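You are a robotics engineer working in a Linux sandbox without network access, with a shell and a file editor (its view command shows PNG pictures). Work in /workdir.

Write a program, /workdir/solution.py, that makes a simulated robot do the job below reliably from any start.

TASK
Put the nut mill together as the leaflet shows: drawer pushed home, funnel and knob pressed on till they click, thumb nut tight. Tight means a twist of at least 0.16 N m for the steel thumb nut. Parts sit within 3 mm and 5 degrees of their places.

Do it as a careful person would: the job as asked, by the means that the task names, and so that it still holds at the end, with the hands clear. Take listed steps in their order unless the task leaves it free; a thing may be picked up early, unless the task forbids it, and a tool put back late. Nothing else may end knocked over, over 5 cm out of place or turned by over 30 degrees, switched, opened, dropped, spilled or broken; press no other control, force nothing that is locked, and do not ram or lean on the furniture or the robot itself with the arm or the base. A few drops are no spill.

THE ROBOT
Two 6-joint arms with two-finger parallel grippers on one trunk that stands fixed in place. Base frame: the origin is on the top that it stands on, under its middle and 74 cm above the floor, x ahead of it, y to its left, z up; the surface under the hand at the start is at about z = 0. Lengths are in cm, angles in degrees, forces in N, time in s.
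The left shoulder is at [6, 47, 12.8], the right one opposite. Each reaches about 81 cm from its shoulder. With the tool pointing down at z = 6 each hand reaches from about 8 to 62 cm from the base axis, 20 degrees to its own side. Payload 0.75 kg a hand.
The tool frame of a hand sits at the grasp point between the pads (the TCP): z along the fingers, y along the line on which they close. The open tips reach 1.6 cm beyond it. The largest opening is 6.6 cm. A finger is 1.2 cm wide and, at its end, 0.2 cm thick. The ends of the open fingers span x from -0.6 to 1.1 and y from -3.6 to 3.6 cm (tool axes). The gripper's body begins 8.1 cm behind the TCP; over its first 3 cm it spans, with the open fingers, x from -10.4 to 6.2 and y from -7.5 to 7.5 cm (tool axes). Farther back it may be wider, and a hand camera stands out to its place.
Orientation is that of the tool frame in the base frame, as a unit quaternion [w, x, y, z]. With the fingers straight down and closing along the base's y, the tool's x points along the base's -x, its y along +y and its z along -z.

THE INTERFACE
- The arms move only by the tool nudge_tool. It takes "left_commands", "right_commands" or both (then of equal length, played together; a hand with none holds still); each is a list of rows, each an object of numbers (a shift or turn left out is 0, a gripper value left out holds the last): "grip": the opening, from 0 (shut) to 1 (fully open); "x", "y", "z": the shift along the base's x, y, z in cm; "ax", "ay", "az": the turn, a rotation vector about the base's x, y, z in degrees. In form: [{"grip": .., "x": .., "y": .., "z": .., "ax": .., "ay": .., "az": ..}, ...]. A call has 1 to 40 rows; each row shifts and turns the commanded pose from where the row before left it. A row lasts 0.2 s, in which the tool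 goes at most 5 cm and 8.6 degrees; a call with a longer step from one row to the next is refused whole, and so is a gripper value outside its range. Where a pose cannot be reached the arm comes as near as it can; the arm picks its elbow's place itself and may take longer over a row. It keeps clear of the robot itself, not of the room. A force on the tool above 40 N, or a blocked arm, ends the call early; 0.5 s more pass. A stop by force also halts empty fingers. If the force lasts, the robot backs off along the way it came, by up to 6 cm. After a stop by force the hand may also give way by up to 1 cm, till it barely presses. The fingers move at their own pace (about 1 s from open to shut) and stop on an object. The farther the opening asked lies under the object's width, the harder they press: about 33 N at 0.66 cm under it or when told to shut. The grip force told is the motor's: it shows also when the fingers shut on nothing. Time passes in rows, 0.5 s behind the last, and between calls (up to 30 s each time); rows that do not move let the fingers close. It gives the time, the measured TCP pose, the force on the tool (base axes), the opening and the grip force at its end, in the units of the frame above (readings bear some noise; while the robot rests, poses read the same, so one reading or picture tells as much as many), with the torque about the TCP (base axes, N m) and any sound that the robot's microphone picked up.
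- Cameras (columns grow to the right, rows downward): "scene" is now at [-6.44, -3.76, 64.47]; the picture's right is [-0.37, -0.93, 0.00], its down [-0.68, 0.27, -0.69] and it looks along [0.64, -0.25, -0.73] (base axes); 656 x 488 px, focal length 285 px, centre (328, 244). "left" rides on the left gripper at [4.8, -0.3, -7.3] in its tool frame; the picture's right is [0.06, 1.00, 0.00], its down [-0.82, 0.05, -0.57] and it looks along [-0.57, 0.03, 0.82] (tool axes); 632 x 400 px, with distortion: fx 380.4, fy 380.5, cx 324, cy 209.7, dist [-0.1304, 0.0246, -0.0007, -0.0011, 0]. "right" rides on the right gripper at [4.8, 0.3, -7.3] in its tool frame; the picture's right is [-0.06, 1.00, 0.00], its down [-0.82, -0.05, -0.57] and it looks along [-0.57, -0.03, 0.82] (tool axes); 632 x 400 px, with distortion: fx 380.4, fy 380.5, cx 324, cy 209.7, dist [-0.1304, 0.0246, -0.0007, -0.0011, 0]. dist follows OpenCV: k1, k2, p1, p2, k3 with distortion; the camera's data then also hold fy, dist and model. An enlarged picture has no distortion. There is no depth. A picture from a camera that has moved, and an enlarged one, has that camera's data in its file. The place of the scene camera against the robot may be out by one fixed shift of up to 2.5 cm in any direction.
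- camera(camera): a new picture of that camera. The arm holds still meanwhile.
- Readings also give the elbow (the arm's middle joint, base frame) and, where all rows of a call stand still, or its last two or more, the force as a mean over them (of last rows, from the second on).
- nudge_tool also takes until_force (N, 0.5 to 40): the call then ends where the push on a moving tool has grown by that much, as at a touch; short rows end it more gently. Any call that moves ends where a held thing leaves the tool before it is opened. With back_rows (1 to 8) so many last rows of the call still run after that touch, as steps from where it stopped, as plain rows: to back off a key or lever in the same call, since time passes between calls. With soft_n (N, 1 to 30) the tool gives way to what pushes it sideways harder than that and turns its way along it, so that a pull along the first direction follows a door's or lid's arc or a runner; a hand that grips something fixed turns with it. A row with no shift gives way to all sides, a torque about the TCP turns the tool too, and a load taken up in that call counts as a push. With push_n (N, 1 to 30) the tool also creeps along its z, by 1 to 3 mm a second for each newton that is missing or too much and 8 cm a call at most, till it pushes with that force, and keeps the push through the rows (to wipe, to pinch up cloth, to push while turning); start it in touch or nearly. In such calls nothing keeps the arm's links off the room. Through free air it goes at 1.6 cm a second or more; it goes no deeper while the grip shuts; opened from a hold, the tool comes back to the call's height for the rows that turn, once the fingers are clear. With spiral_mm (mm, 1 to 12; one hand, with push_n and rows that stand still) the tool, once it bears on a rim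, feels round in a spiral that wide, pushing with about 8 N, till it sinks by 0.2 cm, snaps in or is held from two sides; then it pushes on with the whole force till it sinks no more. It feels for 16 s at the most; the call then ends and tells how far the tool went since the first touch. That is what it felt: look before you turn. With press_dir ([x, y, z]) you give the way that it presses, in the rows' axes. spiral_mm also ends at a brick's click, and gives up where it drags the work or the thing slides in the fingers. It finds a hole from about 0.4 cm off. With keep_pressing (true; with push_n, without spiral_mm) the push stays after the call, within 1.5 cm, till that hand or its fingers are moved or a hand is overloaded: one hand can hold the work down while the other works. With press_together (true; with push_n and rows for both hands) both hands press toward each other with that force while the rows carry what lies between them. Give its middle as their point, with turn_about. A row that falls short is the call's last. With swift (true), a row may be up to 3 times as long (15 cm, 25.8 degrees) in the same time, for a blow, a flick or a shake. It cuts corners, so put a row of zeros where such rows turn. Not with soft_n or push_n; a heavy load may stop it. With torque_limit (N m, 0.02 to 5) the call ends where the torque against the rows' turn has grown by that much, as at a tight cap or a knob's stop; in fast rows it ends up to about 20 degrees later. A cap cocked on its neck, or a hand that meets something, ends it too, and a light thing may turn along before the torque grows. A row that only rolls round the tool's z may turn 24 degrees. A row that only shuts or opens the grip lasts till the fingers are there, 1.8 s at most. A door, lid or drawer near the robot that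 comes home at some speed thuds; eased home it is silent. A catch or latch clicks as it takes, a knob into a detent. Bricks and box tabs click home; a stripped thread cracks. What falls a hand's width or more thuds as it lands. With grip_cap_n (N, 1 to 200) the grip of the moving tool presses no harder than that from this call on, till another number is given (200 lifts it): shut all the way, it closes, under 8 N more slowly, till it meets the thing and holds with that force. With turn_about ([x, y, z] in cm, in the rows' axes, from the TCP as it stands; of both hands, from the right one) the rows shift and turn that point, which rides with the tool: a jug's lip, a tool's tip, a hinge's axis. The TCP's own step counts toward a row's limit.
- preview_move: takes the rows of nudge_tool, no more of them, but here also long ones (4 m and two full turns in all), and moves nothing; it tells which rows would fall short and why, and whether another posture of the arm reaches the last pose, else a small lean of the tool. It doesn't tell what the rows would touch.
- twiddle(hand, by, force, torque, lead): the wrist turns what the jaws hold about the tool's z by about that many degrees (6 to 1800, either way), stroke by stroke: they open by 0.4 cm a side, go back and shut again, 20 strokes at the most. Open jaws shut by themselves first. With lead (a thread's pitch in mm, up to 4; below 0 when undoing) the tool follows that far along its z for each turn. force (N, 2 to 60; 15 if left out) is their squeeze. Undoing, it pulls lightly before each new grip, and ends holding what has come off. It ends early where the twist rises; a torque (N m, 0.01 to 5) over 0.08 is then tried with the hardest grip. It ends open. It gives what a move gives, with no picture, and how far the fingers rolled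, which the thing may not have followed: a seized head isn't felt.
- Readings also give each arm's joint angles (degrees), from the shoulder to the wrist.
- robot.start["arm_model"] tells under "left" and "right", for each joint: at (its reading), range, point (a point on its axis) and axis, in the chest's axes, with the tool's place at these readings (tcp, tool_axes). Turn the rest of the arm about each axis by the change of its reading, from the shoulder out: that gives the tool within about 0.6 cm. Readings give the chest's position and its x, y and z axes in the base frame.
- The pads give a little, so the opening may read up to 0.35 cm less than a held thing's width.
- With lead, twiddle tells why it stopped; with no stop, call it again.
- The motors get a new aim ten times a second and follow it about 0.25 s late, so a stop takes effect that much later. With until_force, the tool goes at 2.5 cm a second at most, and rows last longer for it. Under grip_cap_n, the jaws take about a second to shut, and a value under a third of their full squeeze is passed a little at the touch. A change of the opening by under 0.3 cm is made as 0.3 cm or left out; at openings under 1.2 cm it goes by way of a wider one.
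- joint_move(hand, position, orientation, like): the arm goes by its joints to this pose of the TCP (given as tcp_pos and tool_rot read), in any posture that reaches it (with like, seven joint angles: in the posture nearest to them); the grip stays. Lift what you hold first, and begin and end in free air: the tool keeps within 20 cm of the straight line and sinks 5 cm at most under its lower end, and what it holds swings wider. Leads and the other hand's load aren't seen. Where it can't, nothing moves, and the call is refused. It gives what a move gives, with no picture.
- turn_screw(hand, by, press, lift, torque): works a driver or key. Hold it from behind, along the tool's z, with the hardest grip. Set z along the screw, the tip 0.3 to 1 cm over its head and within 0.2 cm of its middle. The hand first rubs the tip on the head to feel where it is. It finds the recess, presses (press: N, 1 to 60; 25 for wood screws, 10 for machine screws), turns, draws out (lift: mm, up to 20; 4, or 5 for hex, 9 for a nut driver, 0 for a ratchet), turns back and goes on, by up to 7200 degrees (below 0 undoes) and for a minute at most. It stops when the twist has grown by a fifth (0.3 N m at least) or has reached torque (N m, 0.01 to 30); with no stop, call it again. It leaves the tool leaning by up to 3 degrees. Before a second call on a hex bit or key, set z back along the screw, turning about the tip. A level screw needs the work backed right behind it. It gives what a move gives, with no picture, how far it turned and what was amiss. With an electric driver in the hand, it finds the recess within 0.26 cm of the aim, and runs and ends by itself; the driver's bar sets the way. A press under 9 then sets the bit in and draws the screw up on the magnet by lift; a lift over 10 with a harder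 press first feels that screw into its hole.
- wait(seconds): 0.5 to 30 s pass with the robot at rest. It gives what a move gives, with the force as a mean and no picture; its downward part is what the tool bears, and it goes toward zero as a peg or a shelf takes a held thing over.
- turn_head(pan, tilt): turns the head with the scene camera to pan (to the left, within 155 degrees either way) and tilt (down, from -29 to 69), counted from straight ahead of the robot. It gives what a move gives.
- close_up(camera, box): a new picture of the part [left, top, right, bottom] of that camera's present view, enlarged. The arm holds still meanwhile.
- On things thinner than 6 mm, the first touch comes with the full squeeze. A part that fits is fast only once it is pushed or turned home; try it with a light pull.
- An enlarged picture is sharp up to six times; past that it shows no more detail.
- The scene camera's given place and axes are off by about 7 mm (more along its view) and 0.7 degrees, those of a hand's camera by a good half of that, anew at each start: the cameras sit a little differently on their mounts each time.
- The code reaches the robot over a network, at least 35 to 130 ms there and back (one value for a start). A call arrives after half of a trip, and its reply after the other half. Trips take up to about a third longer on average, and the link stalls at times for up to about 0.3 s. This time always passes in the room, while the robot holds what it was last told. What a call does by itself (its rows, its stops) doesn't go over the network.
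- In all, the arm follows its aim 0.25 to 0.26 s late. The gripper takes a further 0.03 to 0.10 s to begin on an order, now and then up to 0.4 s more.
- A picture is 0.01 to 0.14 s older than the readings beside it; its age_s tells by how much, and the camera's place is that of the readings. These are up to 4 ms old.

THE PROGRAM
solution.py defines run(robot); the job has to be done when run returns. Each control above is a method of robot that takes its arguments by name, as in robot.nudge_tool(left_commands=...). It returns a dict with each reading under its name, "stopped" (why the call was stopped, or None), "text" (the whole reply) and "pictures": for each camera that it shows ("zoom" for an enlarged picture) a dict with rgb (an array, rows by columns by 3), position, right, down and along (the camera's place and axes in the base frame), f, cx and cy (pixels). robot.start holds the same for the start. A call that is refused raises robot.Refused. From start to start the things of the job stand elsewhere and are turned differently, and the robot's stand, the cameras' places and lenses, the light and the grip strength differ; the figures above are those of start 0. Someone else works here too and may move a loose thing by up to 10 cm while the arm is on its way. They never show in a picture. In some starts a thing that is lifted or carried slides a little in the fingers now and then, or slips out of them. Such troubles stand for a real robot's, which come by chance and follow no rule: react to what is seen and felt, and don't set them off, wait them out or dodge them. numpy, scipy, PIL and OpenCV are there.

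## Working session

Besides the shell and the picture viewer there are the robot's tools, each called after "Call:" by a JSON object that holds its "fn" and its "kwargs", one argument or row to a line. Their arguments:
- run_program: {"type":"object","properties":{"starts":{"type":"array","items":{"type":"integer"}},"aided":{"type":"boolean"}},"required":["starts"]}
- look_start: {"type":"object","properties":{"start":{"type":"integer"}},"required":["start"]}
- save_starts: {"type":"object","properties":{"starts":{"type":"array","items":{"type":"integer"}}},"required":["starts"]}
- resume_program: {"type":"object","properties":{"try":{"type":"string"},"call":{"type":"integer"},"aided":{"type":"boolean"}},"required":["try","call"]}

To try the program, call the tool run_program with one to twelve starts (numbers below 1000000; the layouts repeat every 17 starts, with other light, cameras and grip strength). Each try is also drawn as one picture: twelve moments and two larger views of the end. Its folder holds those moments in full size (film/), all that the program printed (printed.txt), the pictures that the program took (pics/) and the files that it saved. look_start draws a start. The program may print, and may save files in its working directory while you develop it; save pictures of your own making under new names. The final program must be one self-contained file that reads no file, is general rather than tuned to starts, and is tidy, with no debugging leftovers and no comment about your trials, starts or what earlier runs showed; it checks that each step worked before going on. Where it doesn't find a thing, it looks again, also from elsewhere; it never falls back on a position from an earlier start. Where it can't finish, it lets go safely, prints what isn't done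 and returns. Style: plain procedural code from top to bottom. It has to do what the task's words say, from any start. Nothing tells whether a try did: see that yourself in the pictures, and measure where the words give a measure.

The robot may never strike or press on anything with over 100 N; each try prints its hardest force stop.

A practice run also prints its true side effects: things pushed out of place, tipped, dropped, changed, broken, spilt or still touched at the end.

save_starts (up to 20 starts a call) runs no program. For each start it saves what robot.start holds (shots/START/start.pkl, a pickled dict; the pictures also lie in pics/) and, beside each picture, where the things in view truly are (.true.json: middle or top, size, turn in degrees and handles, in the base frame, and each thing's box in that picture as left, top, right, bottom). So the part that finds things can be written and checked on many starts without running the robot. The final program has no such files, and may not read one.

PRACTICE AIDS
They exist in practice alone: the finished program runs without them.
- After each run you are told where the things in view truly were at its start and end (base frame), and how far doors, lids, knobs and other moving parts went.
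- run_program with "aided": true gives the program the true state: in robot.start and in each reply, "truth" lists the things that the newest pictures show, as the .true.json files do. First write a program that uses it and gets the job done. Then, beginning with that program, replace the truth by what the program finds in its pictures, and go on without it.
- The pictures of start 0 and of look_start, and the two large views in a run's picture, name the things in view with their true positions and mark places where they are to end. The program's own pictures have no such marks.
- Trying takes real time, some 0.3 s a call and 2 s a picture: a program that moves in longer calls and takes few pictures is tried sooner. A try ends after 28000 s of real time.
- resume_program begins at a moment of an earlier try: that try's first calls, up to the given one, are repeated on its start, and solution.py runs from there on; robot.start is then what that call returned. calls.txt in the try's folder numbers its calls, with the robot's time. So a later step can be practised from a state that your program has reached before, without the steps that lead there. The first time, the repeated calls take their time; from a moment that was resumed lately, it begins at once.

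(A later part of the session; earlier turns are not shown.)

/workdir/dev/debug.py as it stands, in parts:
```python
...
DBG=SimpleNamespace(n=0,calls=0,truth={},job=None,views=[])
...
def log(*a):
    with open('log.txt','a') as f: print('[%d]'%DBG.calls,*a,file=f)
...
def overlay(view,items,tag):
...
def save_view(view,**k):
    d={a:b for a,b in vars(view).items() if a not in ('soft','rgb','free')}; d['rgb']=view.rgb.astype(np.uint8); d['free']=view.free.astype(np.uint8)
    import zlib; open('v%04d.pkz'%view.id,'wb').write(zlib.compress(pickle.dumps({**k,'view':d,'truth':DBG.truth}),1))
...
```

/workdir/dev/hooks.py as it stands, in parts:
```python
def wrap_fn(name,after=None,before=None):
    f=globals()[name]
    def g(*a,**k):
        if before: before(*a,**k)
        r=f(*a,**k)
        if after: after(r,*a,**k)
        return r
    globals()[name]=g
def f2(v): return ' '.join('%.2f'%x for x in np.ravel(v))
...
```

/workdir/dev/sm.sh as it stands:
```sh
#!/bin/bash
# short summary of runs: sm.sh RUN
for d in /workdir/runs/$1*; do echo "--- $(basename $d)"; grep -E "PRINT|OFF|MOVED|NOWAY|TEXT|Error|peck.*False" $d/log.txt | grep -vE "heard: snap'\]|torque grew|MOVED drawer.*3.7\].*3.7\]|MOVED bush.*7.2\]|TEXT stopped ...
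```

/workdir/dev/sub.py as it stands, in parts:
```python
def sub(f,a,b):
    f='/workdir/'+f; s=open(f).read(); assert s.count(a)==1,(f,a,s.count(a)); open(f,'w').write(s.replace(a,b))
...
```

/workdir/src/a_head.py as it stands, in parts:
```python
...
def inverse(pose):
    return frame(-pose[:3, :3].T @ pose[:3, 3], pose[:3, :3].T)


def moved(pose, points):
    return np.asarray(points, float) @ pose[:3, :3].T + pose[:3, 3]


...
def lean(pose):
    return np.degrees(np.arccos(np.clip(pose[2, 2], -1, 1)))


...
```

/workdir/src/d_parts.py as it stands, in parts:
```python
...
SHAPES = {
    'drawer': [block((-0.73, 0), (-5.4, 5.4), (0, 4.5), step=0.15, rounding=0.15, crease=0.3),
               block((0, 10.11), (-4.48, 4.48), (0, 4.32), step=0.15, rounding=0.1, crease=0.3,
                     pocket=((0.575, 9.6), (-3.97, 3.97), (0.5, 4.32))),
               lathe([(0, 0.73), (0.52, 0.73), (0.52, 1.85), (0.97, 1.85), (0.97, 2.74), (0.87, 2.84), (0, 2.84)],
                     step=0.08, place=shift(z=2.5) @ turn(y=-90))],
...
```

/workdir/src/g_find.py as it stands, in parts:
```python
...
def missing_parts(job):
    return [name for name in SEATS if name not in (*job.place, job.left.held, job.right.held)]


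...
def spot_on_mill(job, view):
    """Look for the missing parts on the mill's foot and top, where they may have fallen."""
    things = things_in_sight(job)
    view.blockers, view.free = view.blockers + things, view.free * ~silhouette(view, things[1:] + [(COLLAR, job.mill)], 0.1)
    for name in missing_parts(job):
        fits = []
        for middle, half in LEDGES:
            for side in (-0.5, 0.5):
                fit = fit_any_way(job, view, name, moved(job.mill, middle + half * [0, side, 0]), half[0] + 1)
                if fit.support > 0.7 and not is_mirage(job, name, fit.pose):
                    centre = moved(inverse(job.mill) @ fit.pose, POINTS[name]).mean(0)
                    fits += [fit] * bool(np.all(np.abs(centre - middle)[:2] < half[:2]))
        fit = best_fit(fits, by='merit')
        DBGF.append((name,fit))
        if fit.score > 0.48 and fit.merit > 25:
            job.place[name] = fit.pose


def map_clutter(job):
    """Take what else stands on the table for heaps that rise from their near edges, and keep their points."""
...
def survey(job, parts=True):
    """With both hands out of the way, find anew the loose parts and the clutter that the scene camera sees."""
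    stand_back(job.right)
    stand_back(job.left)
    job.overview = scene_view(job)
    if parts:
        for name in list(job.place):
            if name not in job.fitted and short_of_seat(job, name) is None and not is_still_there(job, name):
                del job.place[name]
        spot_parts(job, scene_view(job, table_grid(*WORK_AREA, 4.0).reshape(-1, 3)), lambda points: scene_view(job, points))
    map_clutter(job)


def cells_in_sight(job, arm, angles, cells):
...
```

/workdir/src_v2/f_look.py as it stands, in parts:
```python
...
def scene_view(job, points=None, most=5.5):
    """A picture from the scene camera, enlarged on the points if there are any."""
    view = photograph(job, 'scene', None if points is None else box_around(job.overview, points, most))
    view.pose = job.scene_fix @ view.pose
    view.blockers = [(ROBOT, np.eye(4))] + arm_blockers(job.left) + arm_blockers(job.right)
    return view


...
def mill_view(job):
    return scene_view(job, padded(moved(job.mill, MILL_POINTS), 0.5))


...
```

```bash
cd /workdir && python3 - <<'E'
exec(open('dev/sub.py').read())
sub('src/g_find.py',"        DBGF.append((name,fit))\n","")
sub('src/g_find.py',"""lambda points: scene_view(job, points))
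    map_clutter(job)""","""lambda points: scene_view(job, points))
        if job.upset and missing_parts(job):
            spot_on_mill(job, mill_view(job))
    map_clutter(job)""")
E
cat >> dev/hooks.py <<'E'
def _som0(job,view): DBG.before=set(job.place); DBG.c0=_time.process_time(); save_view(view,name='',kind='onmill',place=dict(job.place),mill=job.mill)
def _som(r,job,view): log('ONMILL',view.id,'cpu %.0f'%(_time.process_time()-DBG.c0),{n:(f2(moved(inverse(job.mill),job.place[n][:3,3])),round(lean(job.place[n]))) for n in set(job.place)-DBG.before},'o',overlay(view,[(SHAPES[n],job.place[n]) for n in set(job.place)-DBG.before],'onmill'))
wrap_fn('spot_on_mill',_som,_som0)
E
sed -i 's/PRINT|OFF|MOVED/PRINT|ONMILL|OFF|MOVED/' dev/sm.sh
dev/mk.sh debug hooks; df -h /workdir | tail -1; du -sh runs; cat dev/plan2.py | head -40
```

```text
2366 solution.py
/dev/vda        252G  8.1G   74G  10% /
6.7G	runs
exec(open('/workdir/dev/jobs.py').read())
exec(open('/workdir/dev/debug.py').read().split('def note_truth')[0])
BUSH={5:(46,0)}
def layout(s):
    job=get_job('028_start9','drawer'); T={}
    for c in ('scene','left','right'):
        for t in json.load(open('/workdir/shots/%d/pics/000_%s.true.json'%(s,c)))['things']: T[t['name']]=t
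    job.place={NAMES[n]:truth_pose(t) for n,t in T.items() if n in NAMES}; job.mill=job.place.pop('mill')
    if BUSH.get(s): job.place['bush']=standing(*BUSH[s])
    foot=46.9 if s in (6,8) else 51.9; y0=-5*(s==9)
    job.clutter=np.vstack([[(foot-.7+z*.63,y,z) for z in np.arange(0,22,1.5) for y in np.arange(-42,6,1.5)+y0],[(29.5+r*np.cos(a),23+y0+r*np.sin(a),4-r/2+r*np.cos(a)/2) for r in (2,4.7) for a in np.arange(0,6.28,.3)],
       [(44.5+r*np.cos(a),33+y0+r*np.sin(a),z) for r,z in ((3,1),(5.5,8)) for a in np.arange(0,6.28,.3)],ROBOT_POINTS])
    return job
_pr=plan_relay
def plan_relay(job,name):
    t=time.time(); r=_pr(job,name)
    if r: job.place[name]=r[2]; print('[%s %s c%.1f m%.1f %.0fs]'%(name,r[0].hand[0],r[1].cost,job.margin,time.time()-t),end=' ')
    else: print('[%s none %.0fs]'%(name,time.time()-t),end=' ')
    return r
def put_down(arm,spot): pass
def search(job,names): pass
def take(arm,name,g): print(name[:2],end=' ')
if __name__=='__main__':
  for s in map(int,sys.argv[1:]):
    job=layout(s); print(s,end=': ')
    for name in SEATS:
        if name in job.place:
            try: fetch(job,name)
            except Trouble as e: print('!!',e,end=' ')
        job.place[name]=job.mill@SEATS[name]; job.fitted.append(name)
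    print(flush=True)
```

Call:
{"fn": "run_program", "kwargs": {
  "starts": [21,25,29,24,27,28,32,33,34,35,36,37],
  "aided": true
}}

```text
start 21: the program ran to its end; ended at 1108 s after 700 calls; force stops 0; side effects: none; picture: runs/033_start21/film.png
truly, at the start (base frame, cm): red mill body middle [33.5, -15.9, 9.2], turned -88.0 degrees; wooden mill drawer middle [29.6, -0.5, 2.3], turned -90.0 degrees; toothed ring middle [44.5, -0.1, 1.5], turned 130.0 degrees; brass bush middle [33.0, 8.3, 0.5], turned -160.0 degrees; grinding cone middle [43.5, 13.2, 4.3], turned -122.0 degrees; iron crank middle [37.4, -48.8, 1.1], turned 1.0 degrees; black washer middle [46.2, -29.2, 0.4], turned 152.0 degrees; cream feed funnel middle [34.6, -37.3, 3.2], turned 106.0 degrees; wooden crank knob middle [13.3, -32.3, 1.6], turned -89.0 degrees; steel thumb nut middle [18.2, -27.5, 0.8], turned 20.0 degrees; green hopper lid middle [29.5, 23.0, 1.6], turned 90.0 degrees; hopper middle [44.5, 33.0, 3.9], turned 90.0 degrees; leaflet middle [61.2, -19.4, 13.3], turned -90.0 degrees; green portion slide middle [29.5, 35.3, 1.6], turned 0.0 degrees; steel spout middle [38.7, 42.7, 2.0], turned 90.0 degrees
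truly, at the end (base frame, cm): red mill body middle [33.5, -15.9, 9.2], turned -88.0 degrees; wooden mill drawer middle [35.4, -16.0, 3.7], turned -88.0 degrees; toothed ring middle [37.3, -15.8, 9.0], turned 93.0 degrees; grinding cone middle [37.4, -15.8, 12.0], turned -178.0 degrees; iron crank middle [37.5, -20.0, 15.8], turned -88.0 degrees; black washer middle [37.4, -15.9, 16.8], turned -92.0 degrees; cream feed funnel middle [37.4, -15.8, 10.7], turned 124.0 degrees; wooden crank knob middle [37.6, -24.5, 16.9], turned -137.0 degrees; steel thumb nut middle [37.4, -15.8, 18.0], turned -1.0 degrees; long sleeve middle [46.0, 46.5, 5.6], turned 90.0 degrees; steel spout middle [38.7, 42.7, 2.0], turned 90.0 degrees; filler base middle [27.5, 55.5, 8.7], turned -90.0 degrees; green portion slide middle [29.5, 35.3, 1.6], turned 0.0 degrees; hopper middle [44.5, 33.0, 3.9], turned 90.0 degrees; long sleeve middle [46.0, 64.5, 5.6], turned 90.0 degrees; peg board middle [46.0, 55.5, 1.5], turned -90.0 degrees

start 25: the program ran to its end; ended at 1094 s after 681 calls; force stops 0; side effects: none; picture: runs/033_start25/film.png
truly, at the start (base frame, cm): red mill body middle [28.8, -13.3, 9.2], turned -87.0 degrees; wooden mill drawer middle [16.2, 4.5, 2.3], turned 95.0 degrees; toothed ring middle [32.1, 1.0, 1.5], turned 83.0 degrees; brass bush middle [16.4, 14.5, 0.5], turned 53.0 degrees; grinding cone middle [30.2, 9.4, 4.3], turned 39.0 degrees; iron crank middle [27.1, -28.8, 1.1], turned -90.0 degrees; black washer middle [25.2, -40.2, 0.4], turned 157.0 degrees; cream feed funnel middle [38.5, -35.8, 3.2], turned 111.0 degrees; wooden crank knob middle [9.7, -15.4, 1.6], turned 137.0 degrees; steel thumb nut middle [8.1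, -31.3, 0.8], turned 116.0 degrees; green hopper lid middle [24.5, 23.0, 1.6], turned 90.0 degrees; leaflet middle [56.9, -17.0, 13.3], turned -90.0 degrees; hopper middle [39.5, 33.0, 3.9], turned 90.0 degrees; green portion slide middle [24.5, 35.3, 1.6], turned 0.0 degrees
truly, at the end (base frame, cm): red mill body middle [28.8, -13.3, 9.2], turned -87.0 degrees; wooden mill drawer middle [30.7, -13.3, 3.7], turned -87.0 degrees; toothed ring middle [32.7, -13.2, 9.0], turned 92.0 degrees; grinding cone middle [32.7, -13.2, 12.0], turned 3.0 degrees; iron crank middle [33.0, -17.3, 15.8], turned -87.0 degrees; black washer middle [32.7, -13.2, 16.8], turned -165.0 degrees; cream feed funnel middle [32.7, -13.2, 10.7], turned 110.0 degrees; wooden crank knob middle [33.2, -21.8, 16.9], turned 110.0 degrees; steel thumb nut middle [32.7, -13.2, 18.0], turned 85.0 degrees; long sleeve middle [41.0, 46.5, 5.6], turned 90.0 degrees; steel spout middle [33.7, 42.7, 2.0], turned 90.0 degrees; hopper middle [39.5, 33.0, 3.9], turned 90.0 degrees; green portion slide middle [24.5, 35.3, 1.6], turned 0.0 degrees; long sleeve middle [41.0, 64.5, 5.6], turned 90.0 degrees; filler base middle [22.5, 55.5, 8.7], turned -90.0 degrees; peg board middle [41.0, 55.5, 1.5], turned -90.0 degrees

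start 29: the program ran to its end; ended at 1283 s after 819 calls; force stops 0; side effects: none; picture: runs/033_start29/film.png
truly, at the start (base frame, cm): red mill body middle [33.2, -18.1, 9.2], turned -89.0 degrees; wooden mill drawer middle [21.2, 2.2, 2.3], turned -173.0 degrees; toothed ring middle [43.6, -3.0, 1.5], turned -95.0 degrees; brass bush middle [37.6, 11.0, 0.5], turned 136.0 degrees; grinding cone middle [43.9, 18.0, 4.3], turned 19.0 degrees; iron crank middle [47.7, -46.7, 1.1], turned -175.0 degrees; black washer middle [48.4, -12.9, 0.4], turned -111.0 degrees; cream feed funnel middle [42.0, -35.8, 3.2], turned 82.0 degrees; wooden crank knob middle [48.1, -22.0, 1.6], turned -130.0 degrees; steel thumb nut middle [14.0, -35.0, 0.8], turned 77.0 degrees; green hopper lid middle [29.5, 23.0, 1.6], turned 90.0 degrees; hopper middle [44.5, 33.0, 3.9], turned 90.0 degrees; leaflet middle [61.9, -17.0, 13.3], turned -90.0 degrees; green portion slide middle [29.5, 35.3, 1.6], turned 0.0 degrees; steel spout middle [38.7, 42.7, 2.0], turned 90.0 degrees
truly, at the end (base frame, cm): red mill body middle [33.1, -18.1, 9.2], turned -89.0 degrees; wooden mill drawer middle [35.1, -18.0, 3.7], turned -89.0 degrees; toothed ring middle [37.0, -18.0, 9.0], turned 90.0 degrees; brass bush middle [37.0, -18.0, 7.2], turned 64.0 degrees; grinding cone middle [37.1, -18.0, 12.0], turned 2.0 degrees; iron crank middle [37.2, -22.1, 15.8], turned -88.0 degrees; black washer middle [37.1, -18.1, 16.8], turned 122.0 degrees; cream feed funnel middle [37.0, -18.0, 10.7], turned 76.0 degrees; wooden crank knob middle [37.4, -26.6, 16.9], turned -137.0 degrees; steel thumb nut middle [37.0, -18.0, 18.0], turned 77.0 degrees; long sleeve middle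 [46.0, 46.5, 5.6], turned 90.0 degrees; steel spout middle [38.7, 42.7, 2.0], turned 90.0 degrees; green portion slide middle [29.5, 35.3, 1.6], turned 0.0 degrees; filler base middle [27.5, 55.5, 8.7], turned -90.0 degrees; hopper middle [44.5, 33.0, 3.9], turned 90.0 degrees; long sleeve middle [46.0, 64.5, 5.6], turned 90.0 degrees

start 24: the program ran to its end; ended at 977 s after 639 calls; force stops 0; side effects: none; picture: runs/033_start24/film.png
truly, at the start (base frame, cm): red mill body middle [28.8, -19.7, 9.2], turned -97.0 degrees; wooden mill drawer middle [16.5, 6.7, 2.3], turned -116.0 degrees; toothed ring middle [38.2, -5.1, 1.5], turned -91.0 degrees; brass bush middle [40.7, 1.4, 0.5], turned -5.0 degrees; grinding cone middle [42.6, 10.0, 4.3], turned 33.0 degrees; iron crank middle [30.5, -50.0, 1.1], turned -105.0 degrees; black washer middle [27.1, -35.0, 0.4], turned 88.0 degrees; cream feed funnel middle [42.7, -41.1, 3.2], turned -82.0 degrees; wooden crank knob middle [12.0, -31.4, 1.6], turned 161.0 degrees; steel thumb nut middle [16.0, -7.6, 0.8], turned -100.0 degrees; long sleeve middle [46.0, 46.5, 5.6], turned 90.0 degrees; steel spout middle [38.7, 42.7, 2.0], turned 90.0 degrees; hopper middle [44.5, 33.0, 3.9], turned 90.0 degrees; long sleeve middle [46.0, 64.5, 5.6], turned 90.0 degrees; peg board middle [46.0, 55.5, 1.5], turned -90.0 degrees; leaflet middle [61.9, 55.5, 13.3], turned -90.0 degrees
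truly, at the end (base frame, cm): red mill body middle [28.8, -19.7, 9.2], turned -97.0 degrees; wooden mill drawer middle [30.7, -19.9, 3.7], turned -97.0 degrees; toothed ring middle [32.6, -20.2, 9.0], turned -98.0 degrees; brass bush middle [32.6, -20.1, 7.2], turned -8.0 degrees; grinding cone middle [42.6, 10.0, 4.3], turned 33.0 degrees; iron crank middle [30.5, -50.0, 1.1], turned -105.0 degrees; black washer middle [27.1, -35.0, 0.4], turned 88.0 degrees; cream feed funnel middle [42.7, -41.1, 3.2], turned -82.0 degrees; wooden crank knob middle [12.0, -31.4, 1.6], turned 161.0 degrees; steel thumb nut middle [16.0, -7.6, 0.8], turned -100.0 degrees; hopper middle [44.5, 33.0, 3.9], turned 90.0 degrees; long sleeve middle [46.0, 46.5, 5.6], turned 90.0 degrees; steel spout middle [38.7, 42.7, 2.0], turned 90.0 degrees; leaflet middle [61.9, 55.5, 13.3], turned -90.0 degrees; green portion slide middle [29.5, 35.3, 1.6], turned 0.0 degrees; green hopper lid middle [29.5, 23.0, 1.6], turned 90.0 degrees

start 27: the program ran to its end; ended at 1057 s after 679 calls; force stops 0; side effects: none; picture: runs/033_start27/film.png
truly, at the start (base frame, cm): red mill body middle [31.4, -18.1, 9.2], turned -91.0 degrees; wooden mill drawer middle [21.8, 6.5, 2.3], turned -27.0 degrees; toothed ring middle [42.6, 14.2, 1.5], turned 177.0 degrees; brass bush middle [46.0, -18.3, 0.5], turned 56.0 degrees; grinding cone middle [37.3, -5.0, 4.3], turned 0.0 degrees; iron crank middle [46.8, -47.4, 1.1], turned -71.0 degrees; black washer middle [21.7, -50.0, 0.4], turned 48.0 degrees; cream feed funnel middle [44.7, -33.3, 3.2], turned 90.0 degrees; wooden crank knob middle [27.5, -43.2, 1.6], turned 78.0 degrees; steel thumb nut middle [33.1, -34.7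, 0.8], turned -26.0 degrees; long sleeve middle [46.0, 46.5, 5.6], turned 90.0 degrees; steel spout middle [38.7, 42.7, 2.0], turned 90.0 degrees; hopper middle [44.5, 33.0, 3.9], turned 90.0 degrees; peg board middle [46.0, 55.5, 1.5], turned -90.0 degrees; long sleeve middle [46.0, 64.5, 5.6], turned 90.0 degrees; green portion slide middle [29.5, 35.3, 1.6], turned 0.0 degrees
truly, at the end (base frame, cm): red mill body middle [31.4, -18.1, 9.2], turned -91.0 degrees; wooden mill drawer middle [33.3, -18.2, 3.7], turned -91.0 degrees; toothed ring middle [35.3, -18.2, 9.0], turned 91.0 degrees; grinding cone middle [35.3, -18.2, 12.0], turned -2.0 degrees; iron crank middle [35.2, -22.3, 15.8], turned -92.0 degrees; black washer middle [35.4, -18.2, 16.8], turned 83.0 degrees; cream feed funnel middle [35.3, -18.2, 10.7], turned 137.0 degrees; wooden crank knob middle [35.0, -26.8, 16.9], turned 88.0 degrees; steel thumb nut middle [35.3, -18.2, 18.0], turned 139.0 degrees; long sleeve middle [46.0, 46.5, 5.6], turned 90.0 degrees; steel spout middle [38.7, 42.7, 2.0], turned 90.0 degrees; filler base middle [27.5, 55.5, 8.7], turned -90.0 degrees; green portion slide middle [29.5, 35.3, 1.6], turned 0.0 degrees; hopper middle [44.5, 33.0, 3.9], turned 90.0 degrees; long sleeve middle [46.0, 64.5, 5.6], turned 90.0 degrees; peg board middle [46.0, 55.5, 1.5], turned -90.0 degrees

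start 28: the program ran to its end; ended at 1056 s after 653 calls; force stops 0; side effects: none; picture: runs/033_start28/film.png
truly, at the start (base frame, cm): red mill body middle [31.4, -10.2, 9.2], turned -77.0 degrees; wooden mill drawer middle [20.3, 9.6, 2.3], turned -99.0 degrees; toothed ring middle [46.9, 9.3, 1.5], turned -10.0 degrees; brass bush middle [47.0, -10.2, 0.5], turned -85.0 degrees; grinding cone middle [39.4, 9.3, 4.3], turned 45.0 degrees; iron crank middle [29.1, -31.7, 1.1], turned 28.0 degrees; black washer middle [25.1, -40.5, 0.4], turned -119.0 degrees; cream feed funnel middle [44.4, -31.0, 3.2], turned 91.0 degrees; wooden crank knob middle [18.5, -29.8, 1.6], turned -22.0 degrees; steel thumb nut middle [44.5, -42.3, 0.8], turned -38.0 degrees; green hopper lid middle [29.5, 23.0, 1.6], turned 90.0 degrees; leaflet middle [61.9, -17.0, 13.3], turned -90.0 degrees; hopper middle [44.5, 33.0, 3.9], turned 90.0 degrees; green portion slide middle [29.5, 35.3, 1.6], turned 0.0 degrees
truly, at the end (base frame, cm): red mill body middle [31.3, -10.2, 9.2], turned -77.0 degrees; wooden mill drawer middle [33.3, -9.8, 3.7], turned -77.0 degrees; toothed ring middle [35.2, -9.3, 9.0], turned -76.0 degrees; brass bush middle [35.1, -9.4, 7.2], turned -71.0 degrees; grinding cone middle [35.2, -9.3, 12.0], turned -78.0 degrees; iron crank middle [36.0, -13.4, 15.8], turned -78.0 degrees; black washer middle [35.2, -9.4, 16.8], turned -75.0 degrees; cream feed funnel middle [35.2, -9.3, 10.7], turned 121.0 degrees; wooden crank knob middle [37.0, -17.8, 16.9], turned -38.0 degrees; steel thumb nut middle [35.2, -9.3, 18.0], turned 19.0 degrees; long sleeve middle [46.0, 46.5, 5.6], turned 90.0 degrees; steel spout middle [38.7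, 42.7, 2.0], turned 90.0 degrees; filler base middle [27.5, 55.5, 8.7], turned -90.0 degrees; green portion slide middle [29.5, 35.3, 1.6], turned 0.0 degrees; hopper middle [44.5, 33.0, 3.9], turned 90.0 degrees; long sleeve middle [46.0, 64.5, 5.6], turned 90.0 degrees

start 32: the program ran to its end; ended at 904 s after 565 calls; force stops 0; side effects: none; picture: runs/033_start32/film.png
truly, at the start (base frame, cm): red mill body middle [29.7, -17.0, 9.2], turned -90.0 degrees; wooden mill drawer middle [25.1, 1.7, 2.3], turned -118.0 degrees; toothed ring middle [45.7, -5.2, 1.5], turned 92.0 degrees; brass bush middle [41.3, 19.7, 0.5], turned -163.0 degrees; grinding cone middle [38.0, 11.8, 4.3], turned 161.0 degrees; iron crank middle [28.7, -36.7, 1.1], turned 79.0 degrees; black washer middle [46.4, -14.5, 0.4], turned -157.0 degrees; cream feed funnel middle [43.8, -33.1, 3.2], turned 94.0 degrees; wooden crank knob middle [11.4, -27.7, 1.6], turned -52.0 degrees; steel thumb nut middle [37.1, -45.1, 0.8], turned 131.0 degrees; long sleeve middle [46.0, 46.5, 5.6], turned 90.0 degrees; steel spout middle [38.7, 42.7, 2.0], turned 90.0 degrees; hopper middle [44.5, 33.0, 3.9], turned 90.0 degrees; peg board middle [46.0, 55.5, 1.5], turned -90.0 degrees; long sleeve middle [46.0, 64.5, 5.6], turned 90.0 degrees; green portion slide middle [29.5, 35.3, 1.6], turned 0.0 degrees
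truly, at the end (base frame, cm): red mill body middle [29.7, -17.0, 9.2], turned -90.0 degrees; wooden mill drawer middle [31.6, -16.9, 3.7], turned -90.0 degrees; toothed ring middle [33.6, -17.0, 9.0], turned -89.0 degrees; grinding cone middle [33.5, -17.0, 12.0], turned 90.0 degrees; iron crank middle [33.5, -21.1, 15.8], turned -90.0 degrees; black washer middle [33.5, -17.0, 16.8], turned -164.0 degrees; cream feed funnel middle [33.6, -17.0, 10.7], turned 138.0 degrees; wooden crank knob middle [11.4, -27.7, 1.6], turned -52.0 degrees; steel thumb nut middle [28.8, -29.7, 0.8], turned -116.0 degrees; long sleeve middle [46.0, 46.5, 5.6], turned 90.0 degrees; steel spout middle [38.7, 42.7, 2.0], turned 90.0 degrees; filler base middle [27.5, 55.5, 8.7], turned -90.0 degrees; green portion slide middle [29.5, 35.3, 1.6], turned 0.0 degrees; hopper middle [44.5, 33.0, 3.9], turned 90.0 degrees; peg board middle [46.0, 55.5, 1.5], turned -90.0 degrees; leaflet middle [61.9, 55.5, 13.3], turned -90.0 degrees

start 33: the program ran to its end; ended at 1098 s after 679 calls; force stops 0; side effects: none; picture: runs/033_start33/film.png
truly, at the start (base frame, cm): red mill body middle [31.6, -17.6, 9.2], turned -87.0 degrees; wooden mill drawer middle [21.4, 6.3, 2.3], turned 69.0 degrees; toothed ring middle [33.9, 5.2, 1.5], turned -91.0 degrees; brass bush middle [41.6, 10.0, 0.5], turned 83.0 degrees; grinding cone middle [43.7, -3.6, 4.3], turned 22.0 degrees; iron crank middle [2.3, -28.6, 1.1], turned 113.0 degrees; black washer middle [21.0, -32.7, 0.4], turned 153.0 degrees; cream feed funnel middle [40.0, -39.7, 3.2], turned 159.0 degrees; wooden crank knob middle [24.7, -45.5, 1.6], turned 141.0 degrees; steel thumb nut middle [47.1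, -17.6, 0.8], turned 4.0 degrees; long sleeve middle [46.0, 46.5, 5.6], turned 90.0 degrees; steel spout middle [38.7, 42.7, 2.0], turned 90.0 degrees; hopper middle [44.5, 33.0, 3.9], turned 90.0 degrees; long sleeve middle [46.0, 64.5, 5.6], turned 90.0 degrees; peg board middle [46.0, 55.5, 1.5], turned -90.0 degrees; leaflet middle [61.9, 55.5, 13.3], turned -90.0 degrees
truly, at the end (base frame, cm): red mill body middle [31.6, -17.6, 9.2], turned -87.0 degrees; wooden mill drawer middle [33.5, -17.6, 3.7], turned -87.0 degrees; toothed ring middle [35.5, -17.4, 9.0], turned -87.0 degrees; grinding cone middle [35.5, -17.4, 12.0], turned 2.0 degrees; iron crank middle [35.7, -21.5, 15.8], turned -88.0 degrees; black washer middle [35.6, -17.4, 16.8], turned 148.0 degrees; cream feed funnel middle [35.5, -17.4, 10.7], turned 178.0 degrees; wooden crank knob middle [35.8, -26.0, 16.9], turned 173.0 degrees; steel thumb nut middle [35.5, -17.4, 18.0], turned 29.0 degrees; long sleeve middle [46.0, 46.5, 5.6], turned 90.0 degrees; steel spout middle [38.7, 42.7, 2.0], turned 90.0 degrees; green portion slide middle [29.5, 35.3, 1.6], turned 0.0 degrees; hopper middle [44.5, 33.0, 3.9], turned 90.0 degrees; filler base middle [27.5, 55.5, 8.7], turned -90.0 degrees; green hopper lid middle [29.5, 23.0, 1.6], turned 90.0 degrees; peg board middle [46.0, 55.5, 1.5], turned -90.0 degrees

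start 34: the program ran to its end; ended at 1232 s after 778 calls; force stops 0; side effects: none; picture: runs/033_start34/film.png
truly, at the start (base frame, cm): red mill body middle [33.6, -17.5, 9.2], turned -94.0 degrees; wooden mill drawer middle [28.9, 3.1, 2.3], turned -100.0 degrees; toothed ring middle [47.5, 10.5, 1.5], turned -2.0 degrees; brass bush middle [32.3, 13.6, 0.5], turned -131.0 degrees; grinding cone middle [37.2, 14.9, 4.3], turned -84.0 degrees; iron crank middle [25.3, -36.6, 1.1], turned -56.0 degrees; black washer middle [43.5, -4.6, 0.4], turned -29.0 degrees; cream feed funnel middle [40.2, -34.2, 3.2], turned 100.0 degrees; wooden crank knob middle [39.2, -48.7, 1.6], turned 163.0 degrees; steel thumb nut middle [19.1, -26.2, 0.8], turned -89.0 degrees; green hopper lid middle [29.5, 23.0, 1.6], turned 90.0 degrees; leaflet middle [61.5, -15.9, 13.3], turned -89.0 degrees; hopper middle [44.5, 33.0, 3.9], turned 90.0 degrees; green portion slide middle [29.5, 35.3, 1.6], turned 0.0 degrees
truly, at the end (base frame, cm): red mill body middle [33.6, -17.6, 9.2], turned -94.0 degrees; wooden mill drawer middle [35.5, -17.8, 3.7], turned -94.0 degrees; toothed ring middle [37.5, -17.9, 9.0], turned -94.0 degrees; grinding cone middle [37.5, -17.8, 12.0], turned 176.0 degrees; iron crank middle [37.2, -21.9, 15.8], turned -94.0 degrees; black washer middle [37.5, -17.9, 16.8], turned 0.0 degrees; cream feed funnel middle [37.5, -17.8, 10.7], turned 97.0 degrees; wooden crank knob middle [36.9, -26.5, 16.9], turned -170.0 degrees; steel thumb nut middle [37.5, -17.8, 18.0], turned -107.0 degrees; long sleeve middle [46.0, 46.5, 5.6], turned 90.0 degrees; steel spout middle [38.7, 42.7, 2.0], turned 90.0 degrees; filler base middle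 [27.5, 55.5, 8.7], turned -90.0 degrees; green portion slide middle [29.5, 35.3, 1.6], turned 0.0 degrees; hopper middle [44.5, 33.0, 3.9], turned 90.0 degrees; long sleeve middle [46.0, 64.5, 5.6], turned 90.0 degrees; peg board middle [46.0, 55.5, 1.5], turned -90.0 degrees

start 35: the program ran to its end; ended at 1127 s after 677 calls; force stops 0; side effects: none; picture: runs/033_start35/film.png
truly, at the start (base frame, cm): red mill body middle [32.1, -17.0, 9.2], turned -90.0 degrees; wooden mill drawer middle [18.5, 2.3, 2.3], turned -122.0 degrees; toothed ring middle [49.3, 12.0, 1.5], turned 171.0 degrees; brass bush middle [39.4, 0.1, 0.5], turned 114.0 degrees; grinding cone middle [14.8, -10.9, 4.3], turned 179.0 degrees; iron crank middle [46.9, -15.4, 1.1], turned 89.0 degrees; black washer middle [4.2, -32.4, 0.4], turned 139.0 degrees; cream feed funnel middle [36.5, -33.2, 3.2], turned 90.0 degrees; wooden crank knob middle [33.3, -48.2, 1.6], turned -88.0 degrees; steel thumb nut middle [11.8, -16.8, 0.8], turned 129.0 degrees; long sleeve middle [46.0, 46.5, 5.6], turned 90.0 degrees; steel spout middle [38.7, 42.7, 2.0], turned 90.0 degrees; hopper middle [44.5, 33.0, 3.9], turned 90.0 degrees; long sleeve middle [46.0, 64.5, 5.6], turned 90.0 degrees; peg board middle [46.0, 55.5, 1.5], turned -90.0 degrees; leaflet middle [61.8, 55.5, 13.3], turned -90.0 degrees
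truly, at the end (base frame, cm): red mill body middle [32.1, -17.0, 9.2], turned -90.0 degrees; wooden mill drawer middle [34.1, -16.9, 3.7], turned -90.0 degrees; toothed ring middle [36.0, -17.0, 9.0], turned 90.0 degrees; grinding cone middle [36.0, -17.0, 12.0], turned 180.0 degrees; iron crank middle [36.0, -21.1, 15.8], turned -90.0 degrees; black washer middle [36.1, -17.0, 16.8], turned 96.0 degrees; cream feed funnel middle [36.0, -17.0, 10.7], turned 93.0 degrees; wooden crank knob middle [36.0, -25.6, 16.9], turned -58.0 degrees; steel thumb nut middle [36.0, -17.0, 18.0], turned 107.0 degrees; long sleeve middle [46.0, 46.5, 5.6], turned 90.0 degrees; steel spout middle [38.7, 42.7, 2.0], turned 90.0 degrees; filler base middle [27.5, 55.5, 8.7], turned -90.0 degrees; green portion slide middle [29.5, 35.3, 1.6], turned 0.0 degrees; hopper middle [44.5, 33.0, 3.9], turned 90.0 degrees; long sleeve middle [46.0, 64.5, 5.6], turned 90.0 degrees; peg board middle [46.0, 55.5, 1.5], turned -90.0 degrees

start 36: the program ran to its end; ended at 1118 s after 714 calls; force stops 0; side effects: none; picture: runs/033_start36/film.png
truly, at the start (base frame, cm): red mill body middle [32.1, -16.2, 9.2], turned -93.0 degrees; wooden mill drawer middle [15.1, 4.4, 2.3], turned 177.0 degrees; toothed ring middle [38.3, 11.2, 1.5], turned 21.0 degrees; brass bush middle [46.4, -11.1, 0.5], turned 135.0 degrees; grinding cone middle [46.0, 16.8, 4.3], turned 15.0 degrees; iron crank middle [21.3, -34.1, 1.1], turned 97.0 degrees; black washer middle [35.8, -0.2, 0.4], turned -89.0 degrees; cream feed funnel middle [42.8, -37.7, 3.2], turned -164.0 degrees; wooden crank knob middle [11.5, -15.2, 1.6], turned 119.0 degrees; steel thumb nut middle [33.7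, -49.4, 0.8], turned -30.0 degrees; leaflet middle [61.4, -20.8, 13.3], turned -90.0 degrees; green hopper lid middle [29.5, 23.0, 1.6], turned 90.0 degrees; hopper middle [44.5, 33.0, 3.9], turned 90.0 degrees; green portion slide middle [29.5, 35.3, 1.6], turned 0.0 degrees
truly, at the end (base frame, cm): red mill body middle [32.1, -16.2, 9.2], turned -93.0 degrees; wooden mill drawer middle [34.1, -16.2, 3.7], turned -93.0 degrees; toothed ring middle [36.0, -16.4, 9.0], turned -92.0 degrees; grinding cone middle [36.0, -16.4, 12.0], turned -93.0 degrees; iron crank middle [35.8, -20.5, 15.8], turned -93.0 degrees; black washer middle [36.1, -16.4, 16.8], turned -116.0 degrees; cream feed funnel middle [36.0, -16.4, 10.7], turned -153.0 degrees; wooden crank knob middle [35.6, -25.0, 16.9], turned 47.0 degrees; steel thumb nut middle [36.0, -16.4, 18.0], turned -147.0 degrees; long sleeve middle [46.0, 46.5, 5.6], turned 90.0 degrees; steel spout middle [38.7, 42.7, 2.0], turned 90.0 degrees; green portion slide middle [29.5, 35.3, 1.6], turned 0.0 degrees; hopper middle [44.5, 33.0, 3.9], turned 90.0 degrees; filler base middle [27.5, 55.5, 8.7], turned -90.0 degrees; green hopper lid middle [29.5, 23.0, 1.6], turned 90.0 degrees; peg board middle [46.0, 55.5, 1.5], turned -90.0 degrees

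start 37: the program ran to its end; ended at 1162 s after 759 calls; force stops 0; side effects: none; picture: runs/033_start37/film.png
truly, at the start (base frame, cm): red mill body middle [31.7, -15.1, 9.2], turned -78.0 degrees; wooden mill drawer middle [21.6, 5.3, 2.3], turned 49.0 degrees; toothed ring middle [36.8, 1.3, 1.5], turned -167.0 degrees; brass bush middle [40.7, 8.7, 0.5], turned -11.0 degrees; grinding cone middle [35.5, 11.0, 4.3], turned 12.0 degrees; iron crank middle [22.4, -32.4, 1.1], turned 95.0 degrees; black washer middle [14.4, -35.4, 0.4], turned -5.0 degrees; cream feed funnel middle [37.5, -37.4, 3.2], turned -7.0 degrees; wooden crank knob middle [24.2, -41.9, 1.6], turned 138.0 degrees; steel thumb nut middle [12.5, -22.4, 0.8], turned -167.0 degrees; green hopper lid middle [29.5, 23.0, 1.6], turned 90.0 degrees; leaflet middle [60.0, -11.6, 13.3], turned -91.0 degrees; hopper middle [44.5, 33.0, 3.9], turned 90.0 degrees; green portion slide middle [29.5, 35.3, 1.6], turned 0.0 degrees
truly, at the end (base frame, cm): red mill body middle [31.7, -15.1, 9.2], turned -78.0 degrees; wooden mill drawer middle [33.6, -14.6, 3.7], turned -78.0 degrees; toothed ring middle [35.5, -14.2, 9.0], turned 100.0 degrees; brass bush middle [35.5, -14.2, 7.2], turned 103.0 degrees; grinding cone middle [35.6, -14.2, 12.0], turned 11.0 degrees; iron crank middle [36.4, -18.3, 15.8], turned -79.0 degrees; black washer middle [35.6, -14.3, 16.8], turned 3.0 degrees; cream feed funnel middle [35.6, -14.2, 10.7], turned 3.0 degrees; wooden crank knob middle [37.3, -22.7, 16.9], turned 170.0 degrees; steel thumb nut middle [35.6, -14.2, 18.0], turned 164.0 degrees; long sleeve middle [46.0, 46.5, 5.6], turned 90.0 degrees; steel spout middle [38.7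, 42.7, 2.0], turned 90.0 degrees; filler base middle [27.5, 55.5, 8.7], turned -90.0 degrees; green portion slide middle [29.5, 35.3, 1.6], turned 0.0 degrees; hopper middle [44.5, 33.0, 3.9], turned 90.0 degrees; peg board middle [46.0, 55.5, 1.5], turned -90.0 degrees
```

```bash
cd /workdir && dev/sm.sh 033
```

```text
--- 033_start21
[50] OFF cone -0.21 -0.22 -0.08 -0.00 -0.00 4.32
[254] peck ring False 1.70
[267] peck ring False 1.90
[700] PRINT The nut mill is assembled.
[700] SEAT knob -0.02 sup 0.92 0.01 -0.02 -0.03 -0.67 -0.22 39.99 true ('0.16 -0.10 -0.21 -49.00', 4) o 87
--- 033_start24
[65] nudge_tool TEXT stopped in row 32 (left hand): the arm was blocked ['stopped in row 32 (left hand): the arm was blocked; the commanded pose is no
[65] PRINT Looking again:  in row 32 (left hand): the arm was blocked.
[317] PRINT Trying again: the fingers met something on their way to the cone.
[321] nudge_tool TEXT stopped in row 20 (left hand): the arm was blocked ['stopped in row 20 (left hand): the arm was blocked; the commanded pose is n
[321] PRINT Trying again:  in row 20 (left hand): the arm was blocked.
      2 [340] PRINT Trying again: the cone is not where it was.
[378] ONMILL 378 cpu 2 {} o 48
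[457] PRINT Trying again: the cone cannot be found.
      2 [478] PRINT Trying again: the cone is not where it was.
[516] ONMILL 516 cpu 2 {} o 80
[595] PRINT Trying again: the cone cannot be found.
      2 [616] PRINT Trying again: the cone is not where it was.
[639] PRINT Not done: the cone could not be put in its place; not fitted: cone, funnel, crank, washer, nut, knob.
--- 033_start25
[681] PRINT The nut mill is assembled.
[681] SEAT knob -0.05 sup 0.97 0.02 0.17 -0.11 -0.61 0.76 61.21 true ('0.14 0.05 -0.21 -163.00', 4) o 87
--- 033_start27
[460] PRINT Trying again:  in row 6 (right hand): the held thing left the tool.
[679] PRINT The nut mill is assembled.
[679] SEAT knob -0.06 sup 0.95 0.02 -0.13 -0.07 -0.40 0.28 99.36 true ('0.05 -0.15 -0.21 179.00', 4) o 90
--- 033_start28
[50] OFF ring 0.07 0.21 -0.20 0.00 0.00 7.74
[653] PRINT The nut mill is assembled.
[653] SEAT knob -0.04 sup 0.93 0.01 -0.10 -0.01 -0.70 0.16 60.00 true ('0.11 -0.06 -0.21 39.00', 4) o 82
--- 033_start29
[337] PRINT Trying again:  in row 6 (right hand): the held thing left the tool.
[353] OFF cone -1.25 4.14 2.83 94.41 -27.28 43.49
[579] peck crank False 1.16
[819] PRINT The nut mill is assembled.
[819] SEAT knob -0.04 sup 0.85 -0.01 0.11 -0.02 -1.09 0.37 81.14 true ('-0.01 0.25 -0.21 -48.00', 4) o 103
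--- 033_start32
[489] PRINT Trying again:  in row 9 (right hand): the held thing left the tool.
[505] PRINT Trying again: the nut needs another hold.
[505] NOWAY relay nut 0.6
[505] NOWAY relay nut 0.15
[505] NOWAY relay nut -0.3
[505] PRINT Trying again: the nut is out of reach.
[515] NOWAY relay nut 0.6
[515] NOWAY relay nut 0.15
[515] NOWAY relay nut -0.3
[515] PRINT Trying again: the nut is out of reach.
[523] NOWAY relay nut 0.6
[523] NOWAY relay nut 0.15
[523] NOWAY relay nut -0.3
[523] PRINT Trying again: the nut is out of reach.
[531] NOWAY relay nut 0.6
[531] NOWAY relay nut 0.15
[531] NOWAY relay nut -0.3
[531] PRINT Trying again: the nut is out of reach.
[539] NOWAY relay nut 0.6
[539] NOWAY relay nut 0.15
[539] NOWAY relay nut -0.3
[539] PRINT Trying again: the nut is out of reach.
[547] NOWAY relay nut 0.6
[547] NOWAY relay nut 0.15
[547] NOWAY relay nut -0.3
[547] PRINT Trying again: the nut is out of reach.
[555] NOWAY relay nut 0.6
[555] NOWAY relay nut 0.15
[555] NOWAY relay nut -0.3
[555] PRINT Trying again: the nut is out of reach.
[563] NOWAY relay nut 0.6
[563] NOWAY relay nut 0.15
[563] NOWAY relay nut -0.3
[563] PRINT Trying again: the nut is out of reach.
[565] PRINT Not done: the nut could not be put in its place; not fitted: nut, knob.
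--- 033_start33
[72] MOVED nut [47.1, -17.6, 0.8] [46.0, -24.8, 0.8] tilt 0
[73] PRINT Trying again: the nut is not where it was.
[94] ONMILL 94 cpu 4 {} o 10
[679] PRINT The nut mill is assembled.
[679] SEAT knob -0.06 sup 0.92 0.01 -0.20 -0.04 -0.74 0.19 118.90 true ('0.03 -0.15 -0.21 -100.00', 4) o 93
--- 033_start34
[320] PRINT Trying again:  in row 10 (right hand): the held thing left the tool.
[336] OFF cone 0.13 4.20 2.81 88.48 -39.11 31.99
[365] PRINT Trying again: the cone is not where it was.
[382] ONMILL 382 cpu 2 {} o 49
[390] OFF cone 0.11 4.40 2.90 88.56 -38.96 32.14
[778] PRINT The nut mill is assembled.
[778] SEAT knob -0.08 sup 0.96 0.00 -0.01 -0.04 -1.26 0.45 120.01 true ('0.07 0.01 -0.21 -76.00', 4) o 105
--- 033_start35
[677] PRINT The nut mill is assembled.
[677] SEAT knob -0.03 sup 0.93 -0.03 -0.05 0.02 -0.40 0.07 120.00 true ('0.02 0.00 -0.21 32.00', 4) o 89
--- 033_start36
[510] PRINT Trying again:  in row 6 (right hand): the held thing left the tool.
[524] OFF nut -0.37 -0.73 2.07 -41.99 -100.82 0.00
[714] PRINT The nut mill is assembled.
[714] SEAT knob -0.07 sup 0.96 0.01 -0.01 -0.04 -0.83 -0.05 19.95 true ('0.02 0.06 -0.21 140.00', 4) o 92
--- 033_start37
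[245] PRINT Trying again:  in row 6 (right hand): the held thing left the tool.
[279] PRINT Trying again:  in row 5 (right hand): the held thing left the tool.
[759] PRINT The nut mill is assembled.
[759] SEAT knob -0.02 sup 0.92 0.05 -0.04 -0.05 0.03 -0.23 99.59 true ('0.02 -0.00 -0.21 -112.00', 4) o 99
```

```bash
cd /workdir && sed -n 1,60p runs/033_start24/log.txt | cut -c1-330; grep -n "=====" runs/033_start24/log.txt | head
```

```text
[12] clutter 3100 o 1
[33] cal right 9 0.00 0.02 -0.25 -0.01 -0.35 0.00 -0.10 0.19 -0.87 0.37 -0.02 -0.18 0.11 0.26 0.03 -0.90 -0.07 -3.29 -0.08 -1.68 -0.24
[48] spot scene 38 cpu 9 ['drawer 0.76@39(13,8)', 'bush 0.52@39(12,9)', 'funnel 0.83@40(43,-41)', 'crank 0.78@42(31,-46)', 'ring 0.87@43(39,-5)', 'bush 0.52@44(12,-31)', 'knob 0.88@44(12,-32)', 'nut 0.94@45(16,-8)', 'cone 0.91@46(43,10)', 'washer 0.92@47(27,-35)', 'bush 0.98@48(41,1)'] missing [] o 2
[48] clutter 2955 o 3
[64] cal left 6 0.61 -0.19 -0.07 0.04 -0.08 -0.01 0.21 -0.20 0.36 -0.20 0.18 -0.08 -0.22 0.44 -0.25 0.46 1.25 2.31 -0.00 0.00 -0.00
[65] nudge_tool TEXT stopped in row 32 (left hand): the arm was blocked; the commanded pose is now the measured one ['stopped in row 32 (left hand): the arm was blocked; the commanded pose is now the measured one']
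[65] PRINT Looking again: the left arm was stopped: stopped in row 32 (left hand): the arm was blocked; the commanded pose is now the measured one.
[67] nudge_tool TEXT None ['left hand out of reach, approached as far as the arm can: row 2 (row 2: joint 3, 5 at its end (1 is at the shoulder); short by 0.5 cm and 0.0 degrees)']
[68] nudge_tool TEXT None ['left hand out of reach, approached as far as the arm can: row 1 (row 1: joint 3, 5 at its end (1 is at the shoulder); short by 0.7 cm and 1.0 degrees)']
[75] nudge_tool TEXT None ['left hand out of reach, approached as far as the arm can: row 1 (row 1: joint 3, 5 at its end (1 is at the shoulder); short by 0.6 cm and 1.0 degrees)']
[76] clutter 3093 o 4
[95] cal right 9 0.00 0.02 -0.22 0.00 -0.42 0.00 -0.09 0.19 -0.87 0.35 -0.04 -0.19 0.11 0.27 0.14 -0.91 -0.15 -3.27 -0.10 -1.69 -0.26
[99] nudge_tool TEXT None ['left hand out of reach, approached as far as the arm can: row 1 (row 1: joint 3, 5 at its end (1 is at the shoulder); short by 0.7 cm and 1.0 degrees)']
[111] spot scene 101 cpu 8 ['drawer 0.75@102(13,8)', 'bush 0.51@102(12,9)', 'knob 0.51@102(16,9)', 'funnel 0.82@103(43,-41)', 'washer 0.53@104(31,24)', 'crank 0.78@105(31,-46)', 'ring 0.87@106(39,-5)', 'knob 0.87@107(12,-32)', 'nut 0.95@108(16,-8)', 'cone 0.88@109(43,10)', 'washer 0.92@110(27,-35)', 'bush 0.98@111(41,1)'] missin
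[111] clutter 2942 o 6
[112] nudge_tool TEXT None ['left hand out of reach, approached as far as the arm can: row 3 (row 3: joint 3, 5 at its end (1 is at the shoulder); short by 2.7 cm and 6.0 degrees)']
[114] nudge_tool TEXT None ['left hand out of reach, approached as far as the arm can: row 4 (row 4: joint 3 at its end (1 is at the shoulder); short by 1.9 cm and 6.0 degrees)']
[116] nudge_tool TEXT None ['left hand out of reach, approached as far as the arm can: row 4 (row 4: joint 3 at its end (1 is at the shoulder); short by 2.5 cm and 6.0 degrees)']
[118] nudge_tool TEXT None ['left hand out of reach, approached as far as the arm can: row 3 (row 3: joint 3 at its end (1 is at the shoulder); short by 0.8 cm and 3.0 degrees)']
[120] nudge_tool TEXT None ['left hand out of reach, approached as far as the arm can: row 5 (row 5: joint 3 at its end (1 is at the shoulder); short by 1.7 cm and 2.0 degrees)']
[122] nudge_tool TEXT None ['left hand out of reach, approached as far as the arm can: row 5 (row 5: joint 3 at its end (1 is at the shoulder); short by 0.8 cm and 6.0 degrees)']
[124] nudge_tool TEXT None ['left hand out of reach, approached as far as the arm can: row 13 (row 13: joint 3 at its end (1 is at the shoulder); short by 0.7 cm and 3.0 degrees)']
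[126] nudge_tool TEXT None ['left hand out of reach, approached as far as the arm can: row 9 (row 9: joint 3 at its end (1 is at the shoulder); short by 0.3 cm and 3.0 degrees)']
[127] cal left 6 0.20 -0.20 0.06 0.03 0.00 0.00 0.20 -0.17 0.36 -0.11 0.31 -0.06 0.28 0.25 0.31 0.05 0.70 2.76 -0.00 0.00 -0.00
[128] nudge_tool TEXT None ['left hand out of reach, approached as far as the arm can: row 4 (row 4: joint 3 at its end (1 is at the shoulder); short by 1.9 cm and 2.0 degrees)']
[129] clutter 2382 o 7
[129] ===== drawer t 250.9 239
[129] take right drawer cost 0.0 [83. 42. 61.  1. 77. 22.]
[130] nudge_tool TEXT None ['left hand out of reach, approached as far as the arm can: row 3 (row 3: joint 3 at its end (1 is at the shoulder); short by 2.0 cm and 2.0 degrees)']
[132] fit_near drawer 0.78 728 0.09 -0.07 0.04 0.02 o 8
[137]  settle True 3 -0.00 -0.08 -0.22
[140]  advance True 3 0.00 -0.09 -0.25 F 0.30 2.30 2.40 
[140]  settle True 0 0.01 -0.09 -0.05
[143] grip drawer w 1.22 0.84 427 0.00 0.02 -0.03 -0.19 -0.21 -0.13 o 9
[145] grip drawer w 1.22 0.76 428 -0.00 0.00 0.00 -0.04 0.07 0.03 o 10
[147] mill scene True 0.9 469 -0.01 0.01 -0.00 o 11
[148]   g -0.13 -0.01 -0.10 z 3.83 F -1 1 2 w 1.22
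[154]  settle True 6 -0.05 0.05 -0.05
[155]   g 0.00 0.22 0.09 z 3.72 F -2 -4 -2 w 1.22
[156]   g 0.11 0.03 0.01 z 3.65 F -3 -6 -2 w 1.22
[157]   g 0.06 0.11 0.10 z 3.73 F -3 -5 -2 w 1.22
[158]   g -0.02 0.11 0.05 z 3.68 F -2 -4 -1 w 1.22
[158]  advance True 4 -0.06 0.12 0.05 F -2.40 -4.40 -1.30 part z 1.51
[159]   g 0.03 0.06 0.00 z 3.65 F -2 -4 -0 w 1.22
[160]   g 0.03 0.07 0.02 z 3.67 F -3 -6 -1 w 1.22
[161]   g -0.08 0.02 -0.03 z 3.62 F -3 -6 0 w 1.22
[162]   g 0.02 0.02 0.01 z 3.63 F -4 -6 -2 w 1.22
[163]   g 0.19 -0.02 -0.01 z 3.63 F -3 -5 -1 w 1.22
[164]   g 0.06 0.01 -0.02 z 3.61 F -3 -6 -1 w 1.22
[164]  advance True 6 0.11 0.04 -0.02 F -3.10 -6.00 -0.60 part z 1.43
[168] nudge_tool TEXT None ['left hand out of reach, approached as far as the arm can: row 3 (row 3: joint 3 at its end (1 is at the shoulder); short by 3.0 cm and 3.0 degrees)']
[169] mill scene True 0.91 812 -0.01 0.01 0.01 o 12
[169] SEAT drawer 5.42 sup 0.86 -5.42 0.04 -0.01 0.00 0.00 -0.10 true ('-5.39 -0.02 0.04 0.00', 0) o 13
[173]  settle True 1 0.05 0.01 0.04
[177] MOVED drawer [26.5, -19.4, 3.7] [27.0, -19.5, 3.7] tilt 0
[178] MOVED drawer [27.0, -19.5, 3.7] [27.5, -19.5, 3.7] tilt 0
[179] MOVED drawer [27.5, -19.5, 3.7] [28.2, -19.6, 3.7] tilt 0
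[180] MOVED drawer [28.2, -19.6, 3.7] [28.9, -19.7, 3.7] tilt 0
[181] MOVED drawer [28.9, -19.7, 3.7] [29.5, -19.7, 3.7] tilt 0
[182] MOVED drawer [29.5, -19.7, 3.7] [30.1, -19.8, 3.7] tilt 0
27:[129] ===== drawer t 250.9 239
66:[197] ===== bush t 354.8 319
119:[266] ===== ring t 449.9 394
155:[304] ===== cone t 506.4 442
177:[337] ===== cone t 551.0 476
192:[357] ===== cone t 567.0 497
208:[378] ===== cone t 582.7 523
247:[476] ===== cone t 751.8 668
262:[495] ===== cone t 767.6 686
278:[516] ===== cone t 783.6 713
```

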